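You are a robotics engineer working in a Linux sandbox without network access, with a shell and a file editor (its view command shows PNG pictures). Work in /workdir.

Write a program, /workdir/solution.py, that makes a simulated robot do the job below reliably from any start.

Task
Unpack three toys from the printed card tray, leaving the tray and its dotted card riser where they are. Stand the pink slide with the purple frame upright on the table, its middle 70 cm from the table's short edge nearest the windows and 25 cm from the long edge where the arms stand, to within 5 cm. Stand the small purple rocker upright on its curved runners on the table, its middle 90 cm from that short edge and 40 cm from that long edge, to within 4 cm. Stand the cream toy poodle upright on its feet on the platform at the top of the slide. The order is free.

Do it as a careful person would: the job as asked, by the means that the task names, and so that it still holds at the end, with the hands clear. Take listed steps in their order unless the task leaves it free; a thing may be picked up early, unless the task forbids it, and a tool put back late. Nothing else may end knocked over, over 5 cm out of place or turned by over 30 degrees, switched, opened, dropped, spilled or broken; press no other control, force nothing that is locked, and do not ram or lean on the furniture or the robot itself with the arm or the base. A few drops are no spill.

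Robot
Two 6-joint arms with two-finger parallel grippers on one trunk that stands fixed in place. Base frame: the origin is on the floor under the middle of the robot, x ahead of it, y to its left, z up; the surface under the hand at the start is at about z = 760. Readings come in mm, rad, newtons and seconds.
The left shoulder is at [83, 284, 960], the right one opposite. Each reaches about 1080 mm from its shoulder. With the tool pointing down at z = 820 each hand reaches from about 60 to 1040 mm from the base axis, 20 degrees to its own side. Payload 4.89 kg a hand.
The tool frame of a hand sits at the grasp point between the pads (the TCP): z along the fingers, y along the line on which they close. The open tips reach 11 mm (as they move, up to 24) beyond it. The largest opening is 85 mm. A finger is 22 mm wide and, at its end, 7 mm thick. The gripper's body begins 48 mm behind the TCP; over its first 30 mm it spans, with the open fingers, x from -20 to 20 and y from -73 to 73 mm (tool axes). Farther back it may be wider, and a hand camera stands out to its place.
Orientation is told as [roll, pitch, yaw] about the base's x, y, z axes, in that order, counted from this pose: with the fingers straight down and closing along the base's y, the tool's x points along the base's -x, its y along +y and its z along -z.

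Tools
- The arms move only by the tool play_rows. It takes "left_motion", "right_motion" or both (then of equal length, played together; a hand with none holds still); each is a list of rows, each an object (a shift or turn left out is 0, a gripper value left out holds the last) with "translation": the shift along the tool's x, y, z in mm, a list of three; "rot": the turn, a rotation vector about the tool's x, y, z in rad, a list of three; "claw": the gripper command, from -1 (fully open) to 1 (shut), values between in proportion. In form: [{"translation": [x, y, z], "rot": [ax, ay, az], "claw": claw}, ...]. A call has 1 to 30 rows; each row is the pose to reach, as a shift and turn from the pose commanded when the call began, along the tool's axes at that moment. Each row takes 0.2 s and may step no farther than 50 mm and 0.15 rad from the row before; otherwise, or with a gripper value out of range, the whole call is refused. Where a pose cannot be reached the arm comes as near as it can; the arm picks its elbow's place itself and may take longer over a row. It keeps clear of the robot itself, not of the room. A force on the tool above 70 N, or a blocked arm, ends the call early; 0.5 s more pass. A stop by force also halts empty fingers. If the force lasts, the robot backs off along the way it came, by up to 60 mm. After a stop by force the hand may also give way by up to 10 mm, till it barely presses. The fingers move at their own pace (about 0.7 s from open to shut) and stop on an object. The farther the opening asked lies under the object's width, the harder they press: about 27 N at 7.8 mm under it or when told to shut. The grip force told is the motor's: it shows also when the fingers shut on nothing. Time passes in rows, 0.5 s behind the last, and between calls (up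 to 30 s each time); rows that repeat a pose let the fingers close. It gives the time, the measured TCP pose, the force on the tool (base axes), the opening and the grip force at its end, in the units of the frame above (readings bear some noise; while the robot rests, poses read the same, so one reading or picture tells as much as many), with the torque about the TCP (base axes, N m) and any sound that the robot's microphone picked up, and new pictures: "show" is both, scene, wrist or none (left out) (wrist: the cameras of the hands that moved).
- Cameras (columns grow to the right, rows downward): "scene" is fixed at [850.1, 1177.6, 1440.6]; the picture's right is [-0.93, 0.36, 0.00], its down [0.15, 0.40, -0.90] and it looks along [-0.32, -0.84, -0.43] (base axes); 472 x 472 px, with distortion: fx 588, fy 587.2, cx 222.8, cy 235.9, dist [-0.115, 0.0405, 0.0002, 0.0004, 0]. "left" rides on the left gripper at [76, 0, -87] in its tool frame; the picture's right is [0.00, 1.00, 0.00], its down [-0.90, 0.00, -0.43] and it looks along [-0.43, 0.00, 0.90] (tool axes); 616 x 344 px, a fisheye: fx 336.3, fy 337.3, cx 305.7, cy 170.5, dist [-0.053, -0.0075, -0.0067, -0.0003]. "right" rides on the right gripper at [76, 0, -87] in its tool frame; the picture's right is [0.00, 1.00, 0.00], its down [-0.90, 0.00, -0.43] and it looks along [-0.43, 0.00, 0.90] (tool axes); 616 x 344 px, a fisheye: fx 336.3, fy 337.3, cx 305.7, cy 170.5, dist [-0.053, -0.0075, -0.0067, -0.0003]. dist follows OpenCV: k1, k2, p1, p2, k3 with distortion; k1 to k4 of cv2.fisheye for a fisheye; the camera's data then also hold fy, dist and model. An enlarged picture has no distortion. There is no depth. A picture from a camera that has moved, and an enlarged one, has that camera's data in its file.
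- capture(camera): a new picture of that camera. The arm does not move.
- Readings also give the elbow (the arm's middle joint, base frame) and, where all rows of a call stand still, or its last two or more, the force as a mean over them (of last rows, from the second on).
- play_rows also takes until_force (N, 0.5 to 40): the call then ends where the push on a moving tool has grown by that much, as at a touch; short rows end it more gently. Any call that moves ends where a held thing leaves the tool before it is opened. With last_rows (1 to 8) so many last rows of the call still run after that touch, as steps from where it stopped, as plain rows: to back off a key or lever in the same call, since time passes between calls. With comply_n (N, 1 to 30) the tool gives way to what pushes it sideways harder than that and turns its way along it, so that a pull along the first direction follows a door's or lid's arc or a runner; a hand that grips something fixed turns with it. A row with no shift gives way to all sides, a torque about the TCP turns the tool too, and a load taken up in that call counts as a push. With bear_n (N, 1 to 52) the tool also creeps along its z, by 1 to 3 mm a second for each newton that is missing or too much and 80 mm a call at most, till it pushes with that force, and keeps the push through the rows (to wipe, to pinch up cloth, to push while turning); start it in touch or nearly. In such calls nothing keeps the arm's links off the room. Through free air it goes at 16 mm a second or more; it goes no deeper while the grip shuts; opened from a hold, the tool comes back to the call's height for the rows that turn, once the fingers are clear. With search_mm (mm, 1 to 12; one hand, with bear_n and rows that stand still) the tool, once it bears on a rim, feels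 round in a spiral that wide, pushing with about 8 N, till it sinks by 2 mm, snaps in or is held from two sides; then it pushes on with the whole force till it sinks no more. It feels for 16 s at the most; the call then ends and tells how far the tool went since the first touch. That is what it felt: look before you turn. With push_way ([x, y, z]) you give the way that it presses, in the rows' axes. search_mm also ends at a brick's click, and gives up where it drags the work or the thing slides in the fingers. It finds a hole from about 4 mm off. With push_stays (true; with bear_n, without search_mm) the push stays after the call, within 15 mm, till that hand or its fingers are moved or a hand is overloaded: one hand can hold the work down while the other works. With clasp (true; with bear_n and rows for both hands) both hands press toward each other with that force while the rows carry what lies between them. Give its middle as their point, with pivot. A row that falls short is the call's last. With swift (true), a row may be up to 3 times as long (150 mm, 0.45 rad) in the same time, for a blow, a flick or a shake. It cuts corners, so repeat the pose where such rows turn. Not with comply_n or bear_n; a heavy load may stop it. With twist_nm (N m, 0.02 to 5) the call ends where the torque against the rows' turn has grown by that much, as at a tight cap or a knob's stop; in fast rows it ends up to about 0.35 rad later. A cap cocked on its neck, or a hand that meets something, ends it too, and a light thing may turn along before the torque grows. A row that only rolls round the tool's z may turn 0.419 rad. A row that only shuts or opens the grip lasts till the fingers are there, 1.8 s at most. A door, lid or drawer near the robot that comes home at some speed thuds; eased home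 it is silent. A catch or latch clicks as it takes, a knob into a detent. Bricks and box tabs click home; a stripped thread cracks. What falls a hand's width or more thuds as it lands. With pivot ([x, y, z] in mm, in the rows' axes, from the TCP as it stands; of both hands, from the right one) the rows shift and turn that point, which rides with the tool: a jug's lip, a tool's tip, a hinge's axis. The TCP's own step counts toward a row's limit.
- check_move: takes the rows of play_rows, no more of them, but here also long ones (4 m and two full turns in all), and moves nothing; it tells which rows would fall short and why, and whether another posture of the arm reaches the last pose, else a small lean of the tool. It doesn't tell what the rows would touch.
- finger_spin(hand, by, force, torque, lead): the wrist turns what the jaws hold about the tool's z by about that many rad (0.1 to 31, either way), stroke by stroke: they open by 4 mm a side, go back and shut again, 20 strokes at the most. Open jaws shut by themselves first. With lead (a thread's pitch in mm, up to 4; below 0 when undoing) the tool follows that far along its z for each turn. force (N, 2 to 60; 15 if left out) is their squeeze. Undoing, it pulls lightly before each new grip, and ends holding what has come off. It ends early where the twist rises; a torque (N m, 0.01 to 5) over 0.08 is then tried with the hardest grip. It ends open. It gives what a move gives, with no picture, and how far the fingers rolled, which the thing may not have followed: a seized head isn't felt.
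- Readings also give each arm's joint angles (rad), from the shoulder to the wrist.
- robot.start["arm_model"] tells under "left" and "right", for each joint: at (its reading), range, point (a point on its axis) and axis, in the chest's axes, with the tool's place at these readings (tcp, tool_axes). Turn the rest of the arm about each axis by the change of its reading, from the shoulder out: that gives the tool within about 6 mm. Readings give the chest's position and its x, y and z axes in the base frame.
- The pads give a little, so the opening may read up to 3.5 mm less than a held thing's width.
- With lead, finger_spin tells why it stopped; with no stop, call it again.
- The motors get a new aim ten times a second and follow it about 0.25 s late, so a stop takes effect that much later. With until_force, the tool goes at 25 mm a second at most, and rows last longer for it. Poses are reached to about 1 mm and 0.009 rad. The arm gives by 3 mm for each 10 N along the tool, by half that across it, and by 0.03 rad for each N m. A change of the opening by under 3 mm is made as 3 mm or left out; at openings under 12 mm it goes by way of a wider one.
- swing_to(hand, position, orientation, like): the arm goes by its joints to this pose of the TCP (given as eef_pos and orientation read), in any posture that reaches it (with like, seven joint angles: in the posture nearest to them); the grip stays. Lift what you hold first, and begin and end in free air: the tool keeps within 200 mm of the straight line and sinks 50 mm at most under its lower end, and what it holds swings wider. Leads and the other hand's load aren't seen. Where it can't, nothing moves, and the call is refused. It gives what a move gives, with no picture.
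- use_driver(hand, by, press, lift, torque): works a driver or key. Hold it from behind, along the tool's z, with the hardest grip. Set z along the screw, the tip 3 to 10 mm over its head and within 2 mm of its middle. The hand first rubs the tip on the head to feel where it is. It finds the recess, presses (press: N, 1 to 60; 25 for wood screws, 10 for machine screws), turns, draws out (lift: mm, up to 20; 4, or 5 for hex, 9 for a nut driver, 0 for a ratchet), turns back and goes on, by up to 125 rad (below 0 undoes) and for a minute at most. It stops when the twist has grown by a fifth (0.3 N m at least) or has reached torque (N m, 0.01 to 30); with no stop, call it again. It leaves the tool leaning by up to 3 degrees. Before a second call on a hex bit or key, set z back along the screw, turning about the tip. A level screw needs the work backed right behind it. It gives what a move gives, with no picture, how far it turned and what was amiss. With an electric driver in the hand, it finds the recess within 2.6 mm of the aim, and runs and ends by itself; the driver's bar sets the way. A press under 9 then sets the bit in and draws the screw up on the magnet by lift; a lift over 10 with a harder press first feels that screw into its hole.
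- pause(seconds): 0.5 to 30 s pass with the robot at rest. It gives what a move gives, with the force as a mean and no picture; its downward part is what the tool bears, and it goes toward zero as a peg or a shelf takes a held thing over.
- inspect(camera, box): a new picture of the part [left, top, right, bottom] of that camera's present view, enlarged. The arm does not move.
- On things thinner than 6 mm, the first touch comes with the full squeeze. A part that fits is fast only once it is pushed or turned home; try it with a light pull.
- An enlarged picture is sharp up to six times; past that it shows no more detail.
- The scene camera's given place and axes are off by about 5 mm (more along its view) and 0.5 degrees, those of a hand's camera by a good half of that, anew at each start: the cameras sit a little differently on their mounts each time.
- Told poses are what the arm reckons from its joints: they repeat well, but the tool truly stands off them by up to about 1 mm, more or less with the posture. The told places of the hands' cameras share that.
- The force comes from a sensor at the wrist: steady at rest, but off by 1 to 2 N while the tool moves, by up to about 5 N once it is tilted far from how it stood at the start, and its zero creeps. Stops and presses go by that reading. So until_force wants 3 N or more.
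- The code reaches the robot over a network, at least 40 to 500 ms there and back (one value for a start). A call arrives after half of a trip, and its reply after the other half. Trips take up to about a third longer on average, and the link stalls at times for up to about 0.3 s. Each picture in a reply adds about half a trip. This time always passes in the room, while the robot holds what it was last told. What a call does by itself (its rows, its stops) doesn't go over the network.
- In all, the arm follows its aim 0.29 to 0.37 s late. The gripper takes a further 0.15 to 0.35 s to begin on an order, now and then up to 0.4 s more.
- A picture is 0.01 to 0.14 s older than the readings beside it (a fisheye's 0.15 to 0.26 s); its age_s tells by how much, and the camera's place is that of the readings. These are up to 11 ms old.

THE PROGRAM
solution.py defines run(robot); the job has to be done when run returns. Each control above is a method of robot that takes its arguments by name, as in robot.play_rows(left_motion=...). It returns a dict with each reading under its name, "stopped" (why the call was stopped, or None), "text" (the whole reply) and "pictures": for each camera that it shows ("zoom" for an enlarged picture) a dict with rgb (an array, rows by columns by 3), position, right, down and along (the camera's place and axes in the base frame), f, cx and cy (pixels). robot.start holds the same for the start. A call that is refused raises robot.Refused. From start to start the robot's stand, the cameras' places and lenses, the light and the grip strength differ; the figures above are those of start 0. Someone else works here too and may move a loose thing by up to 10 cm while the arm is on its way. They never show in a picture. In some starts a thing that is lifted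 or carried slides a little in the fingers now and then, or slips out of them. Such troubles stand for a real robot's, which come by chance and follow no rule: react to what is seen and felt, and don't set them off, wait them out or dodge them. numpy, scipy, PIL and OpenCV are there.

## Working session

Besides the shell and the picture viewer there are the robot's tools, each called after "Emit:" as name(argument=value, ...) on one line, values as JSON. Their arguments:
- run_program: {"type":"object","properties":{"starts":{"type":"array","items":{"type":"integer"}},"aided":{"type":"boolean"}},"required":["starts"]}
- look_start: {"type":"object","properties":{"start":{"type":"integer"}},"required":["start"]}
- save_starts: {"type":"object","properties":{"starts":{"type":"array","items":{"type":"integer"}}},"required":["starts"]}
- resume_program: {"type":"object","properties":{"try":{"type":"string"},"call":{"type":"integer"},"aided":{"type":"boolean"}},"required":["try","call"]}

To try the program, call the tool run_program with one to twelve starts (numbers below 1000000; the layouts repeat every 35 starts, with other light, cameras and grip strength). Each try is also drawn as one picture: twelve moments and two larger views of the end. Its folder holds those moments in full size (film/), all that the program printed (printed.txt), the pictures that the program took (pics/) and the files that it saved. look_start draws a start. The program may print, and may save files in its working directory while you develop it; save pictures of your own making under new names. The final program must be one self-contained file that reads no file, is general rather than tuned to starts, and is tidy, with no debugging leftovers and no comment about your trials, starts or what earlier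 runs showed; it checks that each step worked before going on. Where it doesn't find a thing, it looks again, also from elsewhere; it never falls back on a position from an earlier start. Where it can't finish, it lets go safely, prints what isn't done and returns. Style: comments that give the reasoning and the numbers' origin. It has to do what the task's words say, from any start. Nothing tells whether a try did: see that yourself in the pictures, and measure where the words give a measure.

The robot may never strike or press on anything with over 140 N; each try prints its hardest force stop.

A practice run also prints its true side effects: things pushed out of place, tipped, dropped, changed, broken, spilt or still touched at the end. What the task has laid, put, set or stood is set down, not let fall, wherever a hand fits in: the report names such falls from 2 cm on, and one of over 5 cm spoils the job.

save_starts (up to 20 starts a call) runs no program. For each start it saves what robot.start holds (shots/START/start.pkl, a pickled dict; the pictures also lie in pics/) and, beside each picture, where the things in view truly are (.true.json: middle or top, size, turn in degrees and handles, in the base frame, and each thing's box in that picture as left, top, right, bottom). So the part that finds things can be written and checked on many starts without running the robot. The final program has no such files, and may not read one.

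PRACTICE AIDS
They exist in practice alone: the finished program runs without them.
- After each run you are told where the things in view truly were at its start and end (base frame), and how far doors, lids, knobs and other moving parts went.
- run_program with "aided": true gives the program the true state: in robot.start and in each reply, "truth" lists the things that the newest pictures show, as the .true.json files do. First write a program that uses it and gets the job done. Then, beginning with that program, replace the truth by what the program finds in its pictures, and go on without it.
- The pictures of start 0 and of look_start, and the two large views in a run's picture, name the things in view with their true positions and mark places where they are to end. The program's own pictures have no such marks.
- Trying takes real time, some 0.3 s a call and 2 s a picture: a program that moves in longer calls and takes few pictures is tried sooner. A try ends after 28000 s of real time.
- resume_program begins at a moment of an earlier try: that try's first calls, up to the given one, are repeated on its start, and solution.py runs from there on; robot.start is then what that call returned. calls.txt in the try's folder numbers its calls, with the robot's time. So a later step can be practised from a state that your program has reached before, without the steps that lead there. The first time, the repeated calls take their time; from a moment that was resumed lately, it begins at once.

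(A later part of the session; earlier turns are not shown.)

```bash
cd /workdir && cat src/p3.py src/p4.py
```

```text
# ---------------------------------------------------------------- seeing

def chroma(rgb, white):
    """log(red/green) and log(blue/green) relative to the white table: free of shading and cast."""
    c = np.log((rgb + 4) / white)
    return c[..., 0] - c[..., 1], c[..., 2] - c[..., 1]


def colour_masks(rgb, white):
    """The bounds lie between the clusters that these materials form in the chroma plane."""
    u, v = chroma(rgb, white)
    lit = rgb.max(axis=-1) > 30
    # Blur and glow spread a colour past its edge; the edge is where it has fallen to half.
    strong = u + v > 0.5 * cv2.dilate(np.minimum(u + v, 0.9), disc(3))
    fawn = (v > -0.55) & (u > -0.1 + 0.35 * np.maximum(-0.25 - v, 0))          # not the lawn's sheen
    masks = {'purple': (u > 0.1) & (v > 0.14) & (v > 0.6 * u + 0.02) & strong,
             'pink': (u > 0.1) & (u < 0.58) & (v > 0.03) & (v <= 0.6 * u + 0.02) & strong,
             'red': (u >= 0.58) & (v > 0.15) & (v <= 0.6 * u),
             'green': (v < -0.55) & (u < 0.05),
             'cream': fawn & (u < 0.55) & (v < -0.13 + 0.6 * np.maximum(u - 0.1, 0)),   # also in pink glow
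             'pale': fawn & (u < 0.24) & (v < 0.06) | (u > 0.1) & (v < 0.6 * u) & (u + v < 0.42)}
    return {name: mask & lit for name, mask in masks.items()}


def disc(radius):
    return cv2.getStructuringElement(cv2.MORPH_ELLIPSE, (2 * int(radius + 0.5) + 1,) * 2)


def morph(mask, operation, radius):
    return cv2.morphologyEx(mask.astype(np.uint8), operation, disc(radius)) > 0


def fleece(rgb, masks, scale):
    """The poodle's tufts are as white as the table, but they are small bright spots (under 9 mm
    across) next to its cream body.  scale: pixels per mm."""
    shade = cv2.GaussianBlur(np.log(rgb.sum(axis=2) + 30), (0, 0), 0.3 * scale)
    spots = cv2.morphologyEx(shade, cv2.MORPH_TOPHAT, disc(4.5 * scale)) > 0.05
    body = morph(masks['cream'], cv2.MORPH_OPEN, 1.2 * scale)
    pale = masks['pale'] | masks['cream']
    whole = morph(body | (spots & pale & morph(body, cv2.MORPH_DILATE, 9 * scale)), cv2.MORPH_CLOSE, 2.2 * scale)
    whole = morph(whole & pale, cv2.MORPH_OPEN, 1.5 * scale)
    labels = cv2.connectedComponents(whole.astype(np.uint8))[1]
    return whole & np.isin(labels, labels[body])


class Patch:
    """The part of a view round a point, redrawn through a stereographic lens aimed at that point.

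    Such a lens shows every ball as a circle, however near it is and whichever lens took the view.
    """
    SIZE = 256

    def __init__(self, view, middle, radius, white):
        self.view, self.eye = view, view.eye
        self.distance = np.linalg.norm(middle - self.eye)
        self.axes = align(view.axes[:, 2], unit(middle - self.eye)) @ view.axes
        self.focal = self.SIZE / 2 / np.tan(np.arcsin(min(radius / self.distance, 0.93)) / 2)
        self.scale = self.focal / 2 / self.distance               # pixels per mm at the middle
        fine = np.stack(np.meshgrid(*[np.arange(2 * self.SIZE) / 2 - 0.25] * 2), axis=2)
        rgb, inside = view.colours(self.eye + self.rays(fine))
        self.rgb = cv2.GaussianBlur(cv2.resize(rgb, None, fx=0.5, fy=0.5, interpolation=cv2.INTER_AREA), (0, 0), 0.6)
        self.hidden = ~inside[::2, ::2] | self.fingers()
        self.masks = {c: m & inside[::2, ::2] for c, m in colour_masks(self.rgb, white).items()}
        for colour in ('cream', 'pale'):                           # a lit finger can look like either
            self.masks[colour] &= ~self.hidden
        self.masks['dotted'] = morph(self.masks['red'], cv2.MORPH_CLOSE, 4 * self.scale)
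        self.masks['fleece'] = fleece(self.rgb, self.masks, self.scale)

    def rays(self, pixels):
        t = (pixels - self.SIZE / 2) / self.focal
        t2 = np.sum(t * t, axis=-1, keepdims=True)
        return np.concatenate([2 * t, 1 - t2], axis=-1) / (1 + t2) @ self.axes.T

    def project(self, points):
        """Pixels, and pixels per mm there."""
        p = (points - self.eye) @ self.axes
        scale = self.focal / np.maximum(np.linalg.norm(p, axis=-1) + p[..., 2], 1)
        return p[..., :2] * scale[..., None] + self.SIZE / 2, scale

    def draw(self, balls, grow=0.0):
        image = np.zeros((self.SIZE, self.SIZE), np.uint8)
        pixels, scale = self.project(balls[:, :3])
        near = np.abs(pixels - self.SIZE / 2).max(axis=1) < self.SIZE
        for (x, y), r in zip(pixels[near], ((balls[:, 3] + grow) * scale)[near]):
            cv2.circle(image, (int(4 * x), int(4 * y)), int(4 * r), 1, -1, shift=2)
        return image > 0

    def fingers(self):
        image = np.zeros((self.SIZE, self.SIZE), np.uint8)
        for middle, half in list(zip(*gripper_boxes(self.view.width)))[:8]:
            pixels = self.project(placed(self.view.tool, middle + CORNERS * (half + 0.5)))[0]
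            cv2.fillConvexPoly(image, cv2.convexHull(np.clip(pixels, -3000, 3000).astype(np.int32)), 1)
        return image > 0


class Silhouette:
    """What one patch tells of one thing: where its colours are, and where it cannot be."""

    def __init__(self, patch, thing, others=NO_BALLS, alike=NO_BALLS, expected=None):
        """others: balls of known things that may cover it; alike: of those that have its colour;
        expected: its own balls, where its pose is roughly known."""
        self.patch, self.thing = patch, thing
        in_front = np.linalg.norm(others[:, :3] - patch.eye, axis=1) < patch.distance - 5
        covered = patch.draw(np.vstack([others[in_front], alike]), 2)
        # Burnt-out highlights have no colour, so they tell as little as what is covered.
        unknown = patch.hidden | covered | (patch.rgb.min(axis=2) > 235)
        if not isinstance(thing, Toy):                             # toys lie on the tray and the riser
            unknown |= morph(patch.masks['purple'] | patch.masks['pink'] & ~patch.masks['dotted']
                             | patch.masks['fleece'] & (thing is RISER), cv2.MORPH_DILATE, 2)
        masks = {c: morph(patch.masks[c], cv2.MORPH_OPEN, thing.thinnest / 2 * patch.scale) & ~covered
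                 for c in thing.parts}
        self.seen = np.any(list(masks.values()), axis=0)
        # Only blobs at the expected place, or else the large one near the middle, are this thing.
        _, labels, stats, middles = cv2.connectedComponentsWithStats(
            morph(self.seen, cv2.MORPH_DILATE, thing.parted / 2 * patch.scale).astype(np.uint8))
        weight = np.bincount(labels[masks[thing.colour]], minlength=len(stats)) * np.exp(
            -np.sum((middles / Patch.SIZE - 0.5) ** 2, axis=1) / 0.06)
        own = np.isin(labels, weight.argmax() if expected is None else labels[patch.draw(expected) & self.seen])
        main = np.argwhere(own & masks[thing.colour])[:, ::-1]
        self.ray = patch.rays(main.mean(axis=0)) if len(main) > 30 else None
        self.outlines = {}
        for colour, mask in masks.items():
            rim = np.argwhere(own & mask & ~morph(mask, cv2.MORPH_ERODE, 1))[:, ::-1]
            self.outlines[colour] = rim[::len(rim) // 160 + 1].astype(float)
        allowed = (self.seen | unknown).astype(np.uint8)
        self.depth = (cv2.distanceTransform(1 - allowed, cv2.DIST_L2, 5).clip(0.5, 500)
                      - cv2.distanceTransform(allowed, cv2.DIST_L2, 5).clip(0.5, 500))
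        self.field = np.dstack([self.depth, *np.gradient(cv2.GaussianBlur(self.depth, (0, 0), 1))[::-1]])

    def share_seen(self, pose):
        """How much of the thing, in this pose, shows its colours."""
        drawn = self.patch.draw(self.thing.at(pose))
        return (drawn & self.seen).sum() / max(drawn.sum(), 1)

    def misfits(self, pose, every=1):
        """Two lists of (mm, model point, direction in which moving that point makes it worse):
        balls that stick out of the allowed area, and outline points that no ball reaches."""
        patch, out, short = self.patch, [], []
        for colour, balls in self.thing.parts.items():
            balls = balls[::every]
            points = placed(pose, balls[:, :3])
            pixels, scale = patch.project(points)
            f = cv2.remap(self.field, pixels[None].astype(np.float32), None, cv2.INTER_LINEAR,
                          borderMode=cv2.BORDER_REPLICATE)[0]
            out.append((f[:, 0] / scale + balls[:, 3], points, unit(f[:, 1:])))
            rim = self.outlines[colour][::every]
            if len(rim):
                gaps = cdist(rim, pixels) - balls[:, 3] * scale
                k = gaps.argmin(axis=1)
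                short.append(((gaps[np.arange(len(k)), k] + 0.5) / scale[k], points[k], unit(pixels[k] - rim)))
        for terms in filter(None, (out, short)):
            mm, points, n = map(np.concatenate, zip(*terms))
            p = (points - patch.eye) @ patch.axes
            r = np.linalg.norm(p, axis=1)
            way = np.c_[n, 0 * r] - (np.sum(n * p[:, :2], axis=1) / (r + p[:, 2]))[:, None] * (p / r[:, None] + UP)
            yield np.maximum(mm, 0), points, way @ patch.axes.T


FINE = [4, 4, 3, 3, 3, 2, 2, 2, 2, 2, 2, 2]                        # misfit scales for a last polish
LEVEL = np.eye(6)[:, [0, 1, 5]]                                    # the freedom of a thing that stays on its support


def refine(silhouettes, pose, scales, freedom=np.eye(6), pivot=None, every=1):
    """Robust Gauss-Newton on the misfits, one step per scale (mm) from which a misfit counts as
    something else's.  The columns of freedom are the allowed (shift, turn about the pivot).
    Returns the pose and its cost: 0 is perfect, 1 means that one of the two lists fails wholly."""
    thing = silhouettes[0].thing
    for scale in (*scales, None):
        centre = placed(pose, thing.middle) if pivot is None else pivot
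        H, g, cost = np.diag([1, 1, 1] + [thing.radius ** 2 / 4] * 3) * 2e-3, np.zeros(6), 0
        for s in silhouettes:
            for mm, points, way in s.misfits(pose, every):
                ratio = (mm / (scale or 3)) ** 2
                cost += np.mean(ratio / (1 + ratio)) / len(silhouettes)
                J = np.c_[way, np.cross(points - centre, way)]
                weight = (mm > 0) / (1 + ratio) ** 2 / len(mm)
                H += J.T @ (J * weight[:, None])
                g += J.T @ (mm * weight)
        if scale is None:
            return pose, cost
        step = -1.5 * freedom @ np.linalg.solve(freedom.T @ H @ freedom, freedom.T @ g)
        R = turn(step[3:])
        pose = centre + step[:3] + R @ (pose[0] - centre), R @ pose[1]


def crossing(eyes, rays):
    """The point nearest to some rays."""
    across = np.eye(3) - rays[:, :, None] * rays[:, None, :]
    return np.linalg.solve(across.sum(axis=0), np.einsum('nij,nj->i', across, eyes))


def search(silhouettes, centre):
    """The three best poses whatever way up the thing lies, with its blob near centre."""
    thing = silhouettes[0].thing
    turns = np.concatenate([[yawed(a) @ align(down, -UP) for down in thing.rests for a in range(0, 360, 12)],
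                            Rotation.random(500, random_state=0).as_matrix()])
    rough = np.zeros(len(turns))
    for s, (colour, balls) in itertools.product(silhouettes, thing.parts.items()):
        balls, rim = balls[::len(balls) // 50 + 1], s.outlines[colour][::4]
        pixels, scale = s.patch.project(centre + (balls[:, :3] - thing.blob) @ turns.transpose(0, 2, 1))
        x, y = np.clip(pixels, 0, Patch.SIZE - 1).astype(int).transpose(2, 0, 1)
        rough += np.clip(s.depth[y, x] / scale + balls[:, 3], 0, thing.radius / 4).mean(axis=1)
        if len(rim):
            gaps = np.linalg.norm(pixels[:, None] - rim[None, :, None], axis=3) / scale[:, None] - balls[:, 3]
            rough += np.clip(gaps.min(axis=2), 0, thing.radius / 4).mean(axis=1)
    starts = []
    for R in turns[np.argsort(rough)]:
        if all(np.trace(R.T @ other) < 2.7 for other in starts):          # over 30 degrees apart
            starts.append(R)
            if len(starts) == 24:
                break
    wide = thing.radius / 4
    fits = [refine(silhouettes, (centre - R @ thing.blob, R), np.geomspace(wide, 3, 10), every=len(thing.balls) // 300 + 1)
            for R in starts]
    fits = [refine(silhouettes, pose, FINE) for pose, _ in sorted(fits, key=lambda f: f[1])[:5]]
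    return [pose for pose, _ in sorted(fits, key=lambda f: f[1])[:3]]


def correct_mount(views, mount):
    """The camera sits some 3 mm and 0.3 degrees off its told place on the hand.  Move it so that
    rays to the same detail of the tray's print meet, and meet on the tray's floor."""
    sift, found = cv2.SIFT_create(1500, contrastThreshold=0.01), []
    for view in views:
        c = view.picture
        keys, marks = sift.detectAndCompute(cv2.cvtColor(c['rgb'], cv2.COLOR_RGB2GRAY), None)
        if len(keys) > 20:
            pixels = np.array([k.pt for k in keys]) - 0.25                     # SIFT's own offset
            found.append((view, unit(np.c_[(pixels - [c['cx'], c['cy']]) / c['f'], np.ones(len(keys))]), marks))
    pairs = []
    for (va, ra, ma), (vb, rb, mb) in itertools.combinations(found, 2):
        good = [a for a, b in cv2.BFMatcher().knnMatch(ma, mb, k=2) if a.distance < 0.75 * b.distance]
        pairs.append((va, ra[[m.queryIdx for m in good]], vb, rb[[m.trainIdx for m in good]]))

    def corrected(x):                                              # turns count as mm at 330 mm
        return mount[0] + x[:3], mount[1] @ turn(x[3:] / 330)

    def meetings(x):
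        gaps, heights = [[]], [[]]
        for va, ra, vb, rb in pairs:
            (ea, Ra), (eb, Rb) = compose(va.tool, corrected(x)), compose(vb.tool, corrected(x))
            a, b = ra @ Ra.T, rb @ Rb.T
            n = np.cross(a, b)
            gaps.append(unit(n) @ (eb - ea))
            heights.append(ea[2] + a[:, 2] * np.sum(np.cross(eb - ea, b) * n, axis=1) / np.sum(n * n, axis=1))
        return np.concatenate(gaps), np.concatenate(heights) - TABLE_Z - 2     # the card is 2 mm thick

    def residuals(x, scale):
        gaps, heights = meetings(x)
        r = np.r_[gaps[sound] / scale, heights[sound] / scale / 5]
        return np.r_[0.4 * np.sign(r) * np.sqrt(np.log1p(r * r)), x[:3] / 2, x[3:] / 1.5]

    x = np.zeros(6)
    gaps, heights = meetings(x)
    sound = (np.abs(gaps) < 10) & (heights > -20) & (heights < 110)
    if sound.sum() < 40:
        return mount
    for scale in (3, 1, 0.4):
        x = least_squares(residuals, x, args=(scale,)).x
    return corrected(x)


def table_edge(views, start, across, span, length, skews):
    """The strongest straight step in brightness that all views put at the same place at the
    table's height; lines on the floor shift from view to view.  Returns a point on it and its
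    normal, or None where no line stands out."""
    lines, offsets = [], np.arange(*span, 2.0)
    for skew in skews:
        normal = yawed(skew) @ across
        grid = (start + offsets[:, None, None] * normal
                + np.linspace(-length / 2, length / 2, 60)[:, None] * np.cross(UP, normal))
        steps = []
        for view in views:
            rgb, inside = view.colours(grid)
            shade = np.log(rgb.sum(axis=2) + 20)
            step = np.abs(shade[3:] - shade[:-3]) * (inside[3:] & inside[:-3])
            steps.append(np.percentile(step, [30, 50, 70], axis=1).mean(axis=0))
        score, at = np.exp(np.log(np.array(steps) + 0.003).mean(axis=0)), offsets[:-3] + 3
        k = score.argmax()
        lines.append((score[k], score[np.abs(at - at[k]) > 25].max(), start + at[k] * normal, normal))
    best, runner_up, point, normal = max(lines, key=lambda line: line[0])
    return (point, normal) if best > 1.6 * runner_up else None
```

```bash
cd /workdir && cat src/p5.py src/p6.py
```

```text
# ---------------------------------------------------------------- the arm

class Stuck(Exception):
    """The job cannot go on."""


# The right arm as read off robot.start["arm_model"]: its foot, upper arm, forearm, the sideways
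# offset of the wrist, the link between the wrist's joints, and from the wrist to the TCP.
FOOT, UPPER, FORE, OFFSET, LINK, HAND = np.array([60., -420, 960]), 425, 392.2, 134, 100, 242
LOW = np.array([-2.96, -1.65, 0.25, -1.15, 0.35, -3.05]) + 0.06     # joint ranges, less the stretched
HIGH = np.array([2.96, 1.95, 2.86, 4.76, 2.79, 3.05]) - 0.06        # elbow and the folded wrist


def joints_for(pose):
    """The joint angles with the elbow up, or None if the pose is out of reach."""
    p, R = pose
    z = R[:, 2]
    wrist = p - HAND * z - FOOT
    if np.hypot(*wrist[:2]) < OFFSET + 100:
        return None
    q0 = np.arctan2(wrist[1], wrist[0]) - np.arcsin(OFFSET / np.hypot(*wrist[:2]))
    out, side = np.array([np.cos(q0), np.sin(q0), 0]), np.array([-np.sin(q0), np.cos(q0), 0])
    link = unit(np.cross(z, side))
    a, b = (wrist - LINK * link) @ out, wrist[2] - LINK * link[2]
    bend = (a * a + b * b - UPPER ** 2 - FORE ** 2) / (2 * UPPER * FORE)
    if abs(bend) > 1:
        return None
    q2 = np.arccos(bend)
    q1 = np.arctan2(a, b) - np.arctan2(FORE * np.sin(q2), UPPER + FORE * bend)
    q3 = q1 + q2 + np.pi - (np.arctan2(link @ out, link[2]) + np.pi / 2) % (2 * np.pi)
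    n = np.cross(side, link)
    q = np.array([q0, q1, q2, q3, np.pi / 2 - np.arctan2(np.cross(n, z) @ link, n @ z),
                  np.arctan2(np.cross(R[:, 0], link) @ z, -link @ R[:, 0])])
    return q if np.all((LOW < q) & (q < HIGH)) else None


def arm_at(q):
    """The tool's axes at these joint angles, and the middles of the arm's three lowest joints."""
    out, side = np.array([np.cos(q[0]), np.sin(q[0]), 0]), np.array([-np.sin(q[0]), np.cos(q[0]), 0])
    upper, fore, link = (np.sin(a) * out + np.cos(a) * UP for a in (q[1], q[1] + q[2], q[1] + q[2] - q[3] + np.pi / 2))
    z = turn(link * (np.pi / 2 - q[4])) @ np.cross(side, link)
    x = turn(z * q[5]) @ -link
    forearm_end = FOOT + UPPER * upper + FORE * fore
    return np.stack([x, np.cross(z, x), z], axis=1), forearm_end + np.array(
        [0 * side, OFFSET * side, OFFSET * side + LINK * link])


def steps(poses, stride):
    """Rows from the first pose through the others, none longer than stride or 0.11 rad."""
    rows = []
    for (pa, Ra), (pb, Rb) in zip(poses, poses[1:]):
        w = rotvec(Ra.T @ Rb)
        n = int(max(np.linalg.norm(pb - pa) / stride, np.linalg.norm(w) / 0.11)) + 1
        rows += [(pa + (pb - pa) * k / n, Ra @ turn(w * k / n)) for k in range(1, n + 1)]
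    return rows


def upright_tool(position, yaw):
    """Fingers down; with yaw 0 the camera is on the robot's side of the hand."""
    return np.array(position, float), yawed(yaw) @ np.diag([-1., 1, -1])


class Arm:
    def __init__(self, robot, hand):
        self.robot, self.hand, self.reading = robot, hand, robot.start
        picture = robot.start['pictures'][hand]
        self.lens = {key: value for key, value in picture.items() if key != 'rgb'}
        self.mount = compose(inverse(self.pose), (
            np.array(picture['position']), np.stack([picture[k] for k in ('right', 'down', 'along')], axis=1)))

    @property
    def pose(self):
        return tool_pose(self.reading, self.hand)

    @property
    def width(self):
        return self.reading[self.hand + '_width']

    def rows(self, poses, **extra):
        rows, w, here = [], np.zeros(3), inverse(self.pose)
        for p, R in (compose(here, pose) for pose in poses):
            short = rotvec(R)                                      # past half a turn, keep turning the same way
            w = min(short, short - 2 * np.pi * unit(short), key=lambda other: np.linalg.norm(other - w))
            rows.append({'translation': p.tolist(), 'rot': w.tolist(), **extra})
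        return rows

    def follow(self, poses, stride=42, opening=None, **guard):
        """Go through the poses; False if the arm was stopped or fell short."""
        path = steps([self.pose, *poses], stride)
        claw = {} if opening is None else {'claw': 1 - 2 * opening / 85}
        for k in range(0, len(path), 25):                          # 25 rows turn by less than half a turn
            part = path[k:k + 25]
            # The repeated last row lets the arm settle, so that reading and picture agree.
            self.reading = self.robot.play_rows(**{self.hand + '_motion': self.rows(part + part[-1:], **claw)}, **guard)
            if self.reading['stopped'] or np.linalg.norm(self.pose[0] - part[-1][0]) > 5:
                return False
        return True

    def grip(self, opening):
        self.reading = self.robot.play_rows(**{self.hand + '_motion': [{'claw': 1 - 2 * opening / 85}]})

    def may_go(self, poses):
        """Ask the robot, which also knows its own body and the other arm."""
        rows = self.rows(poses[::len(poses) // 25 + 1] + poses[-1:])
        try:
            return 'fall short' not in self.robot.check_move(**{self.hand + '_motion': rows})['text']
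        except self.robot.Refused:
            return False

    def view(self, target=None, radius=None):
        """The whole fisheye picture, or an enlarged one of a ball round target."""
        if target is None:
            picture = self.robot.capture(camera=self.hand)['pictures'][self.hand]
        else:
            whole = View(self.lens, self.pose, self.width, self.mount)
            half = np.clip(radius / np.linalg.norm(target - whole.eye) * self.lens['f'], 30, 170)
            middle = np.clip(whole.project(target[None])[0], half, np.array([615, 343]) - half)
            box = [int(c) for c in (*(middle - half), *(middle + half))]
            picture = self.robot.inspect(camera=self.hand, box=box)['pictures']['zoom']
        return View(picture, self.pose, self.width, self.mount)


# ---------------------------------------------------------------- keeping clear

class Relief:
    """The height of what stands on the table, in 2 mm cells, as it is and widened by margins."""
    CORNER, CELLS = np.array([0, -1250]), (650, 1050)

    def __init__(self, balls):
        height = np.full(self.CELLS, TABLE_Z, np.float32)
        for x, y, z, r in balls[np.argsort(balls[:, 2] + balls[:, 3])]:
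            row, column = (np.array([x, y]) - self.CORNER) * 2                 # in quarter cells
            cv2.circle(height, (int(column), int(row)), int(2 * r), float(z + r), -1, shift=2)
        self.maps = {0: height}

    def height(self, points, margin=0):
        if margin not in self.maps:
            self.maps[margin] = cv2.dilate(self.maps[0], disc(margin / 2))
        row, column = np.clip((points[:, :2] - self.CORNER) / 2 + 0.5, 0, np.array(self.CELLS) - 1).astype(int).T
        return self.maps[margin][row, column]

    def room(self, points, margin=0):
        """How far the points could all sink before one of them touches."""
        return (points[:, 2] - self.height(points, margin)).min()

    def room_for_balls(self, balls, margin=0):
        return self.room(balls[:, :3] - balls[:, 3:] * UP, margin)

    def room_for_arm(self, pose, widths, margin):
        """The same for the gripper at these openings and the wrist; -inf if out of reach."""
        q = joints_for(pose)
        if q is None:
            return -np.inf
        wrist = (arm_at(q)[1][:, None] + CORNERS * [45, 45, 70]).reshape(-1, 3)
        return min(self.room(wrist, 14), *(self.room(placed(pose, gripper_points(round(w))), margin) for w in widths))


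def route(relief, start, goal, width, headroom, load=None, via=()):
    """Poses from start to goal that follow the relief with some headroom, straight up at the start
    and straight down at the end; none if there is no way.  load: balls in the tool's frame.
    The hand turns as it would on a straight way of the joints, which none of them overruns."""
    qa, qb = joints_for(start), joints_for(goal)
    if qb is None:
        return []
    corners = np.array([start[0], *via, goal[0]])
    way = np.r_[0, np.cumsum(np.linalg.norm(np.diff(corners[:, :2], axis=0), axis=1) + 1e-6)]
    swing = 3 if qa is None else np.abs(qb - qa).max()
    shares = np.linspace(0, 1, int(max(way[-1] / 12, swing / 0.06)) + 2)
    # With a way round, the hand turns only on the last leg, out in the open.
    late = way[-2] / way[-1] if len(via) else 0
    if late:
        shares = np.r_[np.linspace(0, late, int(way[-2] / 12) + 2)[:-1], late + (1 - late) * shares]
    poses, least = [], []
    for share in shares:
        t = max(share - late, 0) / (1 - late)
        R = start[1] @ turn(rotvec(start[1].T @ goal[1]) * t) if qa is None else arm_at(qa + (qb - qa) * t)[0]
        p = np.array([np.interp(share * way[-1], way, c) for c in corners.T])
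        # Things stand close together where a way begins and ends, so the margin grows from there.
        ends = min(np.linalg.norm(p - q[:3]) + 100 * np.linalg.norm(rotvec(R.T @ S)) for q, S in (start, goal))
        margin = 2 if ends < 15 else 6 if ends < 35 else 14
        room = relief.room(placed((p, R), gripper_points(round(width))), margin) - 10
        if load is not None:
            room = min(room, relief.room_for_balls(moved((p, R), load), margin + 2))
        poses.append((p, R))
        least.append(p[2] + max(headroom - room, 0))
    # Each sample also lifts its neighbours, so that the corners that the arm cuts stay clear.
    k = np.arange(len(poses))
    heights = (np.array(least) - 10 * np.maximum(np.abs(k[:, None] - k) - 1, 0)).max(axis=1)
    poses = [(np.r_[p[:2], z], R) for (p, R), z in zip(poses, heights)]
    if any(relief.room_for_arm(pose, [width], 2) < 0 for pose in poses[len(poses) // 2 * (qa is None):]):
        return []
    return thinned(poses) + [goal]


def thinned(poses):
    """Every pose would make a row of its own; drop those that lie on the way between their neighbours."""
    kept = [poses[0]]
    for pose, following in zip(poses[1:], poses[2:]):
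        a, b = pose[0] - kept[-1][0], following[0] - kept[-1][0]
        if (np.linalg.norm(b) > 40 or np.linalg.norm(np.cross(a, unit(b))) > 2
                or np.linalg.norm(rotvec(kept[-1][1].T @ following[1])) > 0.11):
            kept.append(pose)
    return kept + [poses[-1]]


# ---------------------------------------------------------------- what is where

WALLS, TRAY_FLOOR = tray_walls(), slab(220, 137, 2)
GOOD_FIT = 0.48                    # true fits cost 0.05 to 0.4, other things of the same colour over 0.5
# From the task: mm from the short edge and from the long edge, and the tolerance.
GOALS = {SLIDE: (700, 250, 50), ROCKER: (900, 400, 40)}


class Scene:
    """What has been seen: the table's corner, the tray, the riser, the toys and the clutter."""

    def __init__(self):
        self.white, self.corner, self.poses, self.clutter = np.ones(3), None, {}, NO_BALLS

    def on_table(self, from_short_edge, from_long_edge):
        return placed(self.corner, np.array([from_long_edge, from_short_edge, 0]))

    def goal(self, toy):
        return self.on_table(*GOALS[toy][:2])

    def middle(self, thing):
        return placed(self.poses[thing], thing.middle)

    def find_corner(self, views):
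        """The arms stand at a long edge, with the windows to their right.  The short edge is square
        to the long one, which is seen over a greater length and so gives the direction."""
        long_edge = table_edge(views, np.array([0, -550, TABLE_Z]), X, (100, 500), 400, np.arange(-8, 8.1, 0.5))
        if long_edge is None:
            return False
        point, inward = long_edge
        along = np.cross(UP, inward)
        short_edge = table_edge(views, point + 130 * inward, along, (-600, -150), 180, [0])
        if short_edge is None:
            return False
        self.corner = short_edge[0] - 130 * inward, np.stack([inward, along, UP], axis=1)
        return True

    def covers(self, without=None):
        """Balls of all that stands up and may hide something."""
        parts = [thing.at(pose) for thing, pose in self.poses.items() if isinstance(thing, Toy) and thing is not without]
        return np.vstack(parts + [moved(self.poses[TRAY], WALLS) if TRAY in self.poses else NO_BALLS])

    def alike(self, thing):
        """Balls of the other toys that have this thing's colour."""
        return np.vstack([NO_BALLS] + [other.at(pose) for other, pose in self.poses.items()
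                                       if other is not thing and other.colour == thing.colour])

    def relief(self, without=None, extra=NO_BALLS):
        parts = [self.covers(without), self.clutter, extra]
        if TRAY in self.poses:
            parts.append(moved(self.poses[TRAY], TRAY_FLOOR))
        if RISER in self.poses:
            parts.append(RISER.at(self.poses[RISER]) - [0, 0, 4, 0])
        return Relief(np.vstack(parts))

    def in_tray(self, points, margin=0):
        local = placed(inverse(self.poses[TRAY]), points)
        return np.all(np.abs(local[..., :2] - [25, 0]) < np.array([255, 145]) + margin, axis=-1)

    def support(self, point):
        """The height of the flat thing under a point."""
        tops = [TABLE_Z]
        for thing, middle, half in ((TRAY, (10, 0, 2), (220, 137)), (RISER, (0, 0, 32), (67, 42)),
                                    (SLIDE, PLATFORM, (26, 25))):
            if thing in self.poses and self.poses[thing][1][2, 2] > 0.98:
                local = placed(inverse(self.poses[thing]), point) - middle
                if np.all(np.abs(local[:2]) < half) and local[2] > 0:
                    tops.append(point[2] - local[2])
        return max(tops)

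    def silhouettes(self, thing, views, pose, slack=12):
        """What the views tell of a thing that is expected in a pose."""
        middle, others = placed(pose, thing.middle), self.covers(thing) if isinstance(thing, Toy) else NO_BALLS
        return [Silhouette(Patch(view, middle, 1.1 * thing.radius + slack, self.white), thing,
                           others, self.alike(thing), thing.at(pose)) for view in views]

    def plan_view(self, view, height, cell=3):
        """A view redrawn on a level plane: the plane's points, their colours, and which it shows."""
        x, y = np.meshgrid(np.arange(100, 1050, cell), np.arange(-1000, 700, cell), indexing='ij')
        points = np.dstack([x, y, np.full(x.shape, height)])
        rgb, inside = view.colours(points)
        return points, cv2.GaussianBlur(rgb, (0, 0), 0.6), inside

    def blobs(self, thing, views, near):
        """Places with about as much of a thing's colour as it shows, the likeliest first."""
        colour, area = {SLIDE: ('purple', 8000), ROCKER: ('purple', 1400), POODLE: ('cream', 600),
                        TRAY: ('green', 60000), RISER: ('red', 7000)}[thing]                   # mm^2
        height, found = TABLE_Z + 30, []
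        for view in views:
            points, rgb, inside = self.plan_view(view, height)
            mask = colour_masks(rgb, self.white)[colour] & inside
            if thing is POODLE:
                mask = morph(morph(mask, cv2.MORPH_CLOSE, 1), cv2.MORPH_OPEN, 1)   # not the card's cut edges
            mask = mask.astype(np.uint8)
            rays = self.alike(thing)[:, :3] - view.eye
            for x, y, _ in (view.eye + rays * (height - view.eye[2]) / rays[:, 2:] - points[0, 0]) / 3:
                cv2.circle(mask, (int(y), int(x)), 3, 0, -1)
            count, labels = cv2.connectedComponents(morph(mask, cv2.MORPH_DILATE, thing.parted / 6).astype(np.uint8))
            for k in np.flatnonzero(np.bincount(labels[mask > 0], minlength=count) * 9 > area / 6):
                blob = points[(labels == k) & (mask > 0)]
                middle = blob.mean(axis=0)
                found.append((abs(np.log(len(blob) * 9 / area)) + np.linalg.norm(middle[:2] - near[:2]) / 150, middle))
        places = []
        for _, middle in sorted(found, key=lambda f: f[0]):
            if all(np.linalg.norm(middle - other) > thing.radius for other in places):
                places.append(middle)
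        return places

    def find_flat(self, thing, views, near):
        """Find the tray or the riser, which can only slide and turn, and once found not by much."""
        turns = ([yawed(a) @ self.poses[thing][1] for a in (-30, 0, 30)] if thing in self.poses
                 else [yawed(a) for a in range(0, 360, 30)])
        for place in self.blobs(thing, views, near)[:2]:
            place = np.r_[place[:2], TABLE_Z + thing.blob[2]]
            seen = [Silhouette(Patch(view, place, 1.1 * thing.spread + 20, self.white), thing) for view in views]
            fits = [refine(seen, (place - R @ thing.blob, R), np.geomspace(thing.radius / 4, 5, 16), LEVEL, every=3)
                    for R in turns]
            pose = min(fits, key=lambda f: f[1])[0]
            seen = self.silhouettes(thing, views, pose)
            pose, cost = refine(seen, pose, [6] * 4 + [4] * 6, LEVEL)
            if cost < 0.5 and max(s.share_seen(pose) for s in seen) > 0.4:
                return pose
        return None

    def find_tray(self, views, near):
        tray = self.find_flat(TRAY, views, near)
        if tray is None:
            return False
        seat = placed(tray, RISER_SEAT)
        self.poses[TRAY], riser = tray, self.find_flat(RISER, views, seat)
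        if riser is not None:
            if riser[1][:, 0] @ tray[1][:, 0] < 0:                 # it looks the same from both ends
                riser = riser[0], yawed(180) @ riser[1]
            self.poses[RISER] = riser
            # The riser's outline is the sharper one; while it sits in its corner it places the walls.
            if np.linalg.norm(riser[0] - seat) < 11 and angle(riser[1][:, 0], tray[1][:, 0]) < 2:
                self.poses[TRAY] = shifted(riser, -riser[1] @ RISER_SEAT)
        return RISER in self.poses

    def map_clutter(self, views):
        """Columns over whatever else has a colour in every view, as high as all views allow."""
        known, standing, columns = self.relief().height, None, []
        for level in range(5, 260, 20):
            shown = bare = 0
            for view in views:
                points, rgb, inside = self.plan_view(view, TABLE_Z + level, 8)
                u, v = chroma(rgb, self.white)
                inside &= rgb.max(axis=2) > 0.4 * np.median(rgb[inside])       # the black fingers hide
                plain = ~morph(np.hypot(u, v) > 0.16, cv2.MORPH_DILATE, 1 if level > 5 else 0)
                shown, bare = shown + inside, bare | (inside & plain)
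            if standing is None:
                local = placed(inverse(self.corner), points)
                standing = (morph((shown > 0) & (bare == 0), cv2.MORPH_OPEN, 1) & (local[..., 0] > 10) & (local[..., 1] > 10)
                            & ~self.in_tray(points, 45) & (known(points.reshape(-1, 3), 14) == TABLE_Z).reshape(shown.shape))
            standing = standing & (bare == 0)
            columns.append(np.c_[points[standing] + 10 * UP, np.full(standing.sum(), 8)])
        self.clutter = np.vstack(columns)

    def identify(self, toy, views, place):
        """The toy's pose from views of a place, or None if what is there is not this toy."""
        others, alike = self.covers(toy), self.alike(toy)
        for _ in range(2):
            seen = [Silhouette(Patch(view, place, 1.1 * toy.spread + 15, self.white), toy, others, alike)
                    for view in views]
            seen = [s for s in seen if s.ray is not None]
            if len(seen) < 2:
                return None
            place = crossing(np.array([s.patch.eye for s in seen]), np.array([s.ray for s in seen]))
            if not -25 < place[2] - TABLE_Z < 170:
                return None
        poses = search(seen, place)
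        seen = self.silhouettes(toy, views, poses[0])
        fits = [self.settled(toy, seen, pose) for pose in poses]
        # Small toys look much alike from both ends; prefer the pose last known where it fits as well.
        if toy in self.poses:
            pose, cost = self.settled(toy, seen, self.poses[toy])
            fits.append((pose, cost - 0.03))
        pose, cost = min(fits, key=lambda f: f[1])
        # What is mostly hidden fits anything; but glare bleaches up to half of the slide.
        shown = np.mean([s.share_seen(pose) for s in seen])
        return pose if cost < GOOD_FIT and shown > (0.35 if toy is SLIDE else 0.5) else None

    def settled(self, toy, seen, pose):
        """A toy close to one of its rests on a flat thing is in that rest: put it there exactly.
        Any other pose needs something to lean on, so it has to fit clearly better."""
        pose, cost = refine(seen, pose, FINE)
        middle, fits = placed(pose, toy.middle), [(pose, cost + 0.08)]
        if middle[2] < TABLE_Z + 6.5:                              # a flat picture, like the printed sandcastle
            return pose, np.inf
        down = pose[1] @ max(toy.rests, key=lambda d: -pose[1][2] @ d)
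        R = align(down, -UP) @ pose[1]
        level = middle - R @ toy.middle, R
        balls = toy.at(level)
        gap = (balls[:, 2] - balls[:, 3]).min() - self.support(middle)
        if angle(down, -UP) < 16 and abs(gap) < 10:
            fits.append(refine(seen, shifted(level, -gap * UP), FINE, LEVEL))
        return min(fits, key=lambda f: f[1])

    def confirm(self, toy, view):
        """The toy's pose from one close view, if it is still about where it was; else None."""
        seen = self.silhouettes(toy, [view], self.poses[toy], 20)
        pose, cost = refine(seen, self.poses[toy], [8, 8, 6, 6] + FINE, LEVEL)
        return pose if cost < GOOD_FIT + 0.08 and seen[0].share_seen(pose) > 0.2 else None

    def in_hand(self, toy, view, held, site):
        """The toy's pose in the tool's frame; held itself unless it has plainly shifted.  Between
        two pads it can only slide along them and swing about the line on which they close."""
        pose, (x, axis, z) = compose(view.tool, held), view.tool[1].T
        pivot = placed(pose, site.point)
        patch = Patch(view, placed(pose, toy.middle), 1.4 * toy.radius + 12, self.white)
        behind = self.alike(toy) + [0, 0, 0, 6]                    # with its blur and its glow
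        seen = [Silhouette(patch, toy, NO_BALLS, behind, toy.at(pose))]
        freedom = np.array([[*x, 0, 0, 0], [*z, 0, 0, 0], [0, 0, 0, *axis]]).T

        def change(fit):
            return placed(fit, site.point) - pivot, np.linalg.norm(rotvec(pose[1].T @ fit[1]))

        def judged(fit):
            """One view leaves the distance vague, so a change must earn itself, and so must hiding;
            and nothing slides up into the hand."""
            slid, swung = change(fit)
            return (refine(seen, fit, [])[1] + 0.3 * (1 - seen[0].share_seen(fit))
                    + np.linalg.norm(slid) / toy.radius / 6 + max(-slid @ z - 2, 0) / 30 + swung / 12)

        fits = [pose]
        for degrees, out in itertools.product((0, -25, 25, -50, 50, -80, 80), (0, toy.radius / 4)):
            R = turn(axis * np.radians(degrees))
            start = pivot + out * z + R @ (pose[0] - pivot), R @ pose[1]
            fits.append(refine(seen, start, [toy.radius / 12] * 6 + FINE, freedom, pivot, len(toy.balls) // 400 + 1)[0])
        best = min(fits, key=judged)
        slid, swung = change(best)
        # The touch at the set-down takes up smaller shifts, and all three toys right themselves from 12 degrees.
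        if (np.linalg.norm(slid) > 8 or swung > 0.21) and judged(best) < judged(pose) - 0.06 and seen[0].share_seen(best) > 0.4:
            return compose(inverse(view.tool), best)
        return held
```

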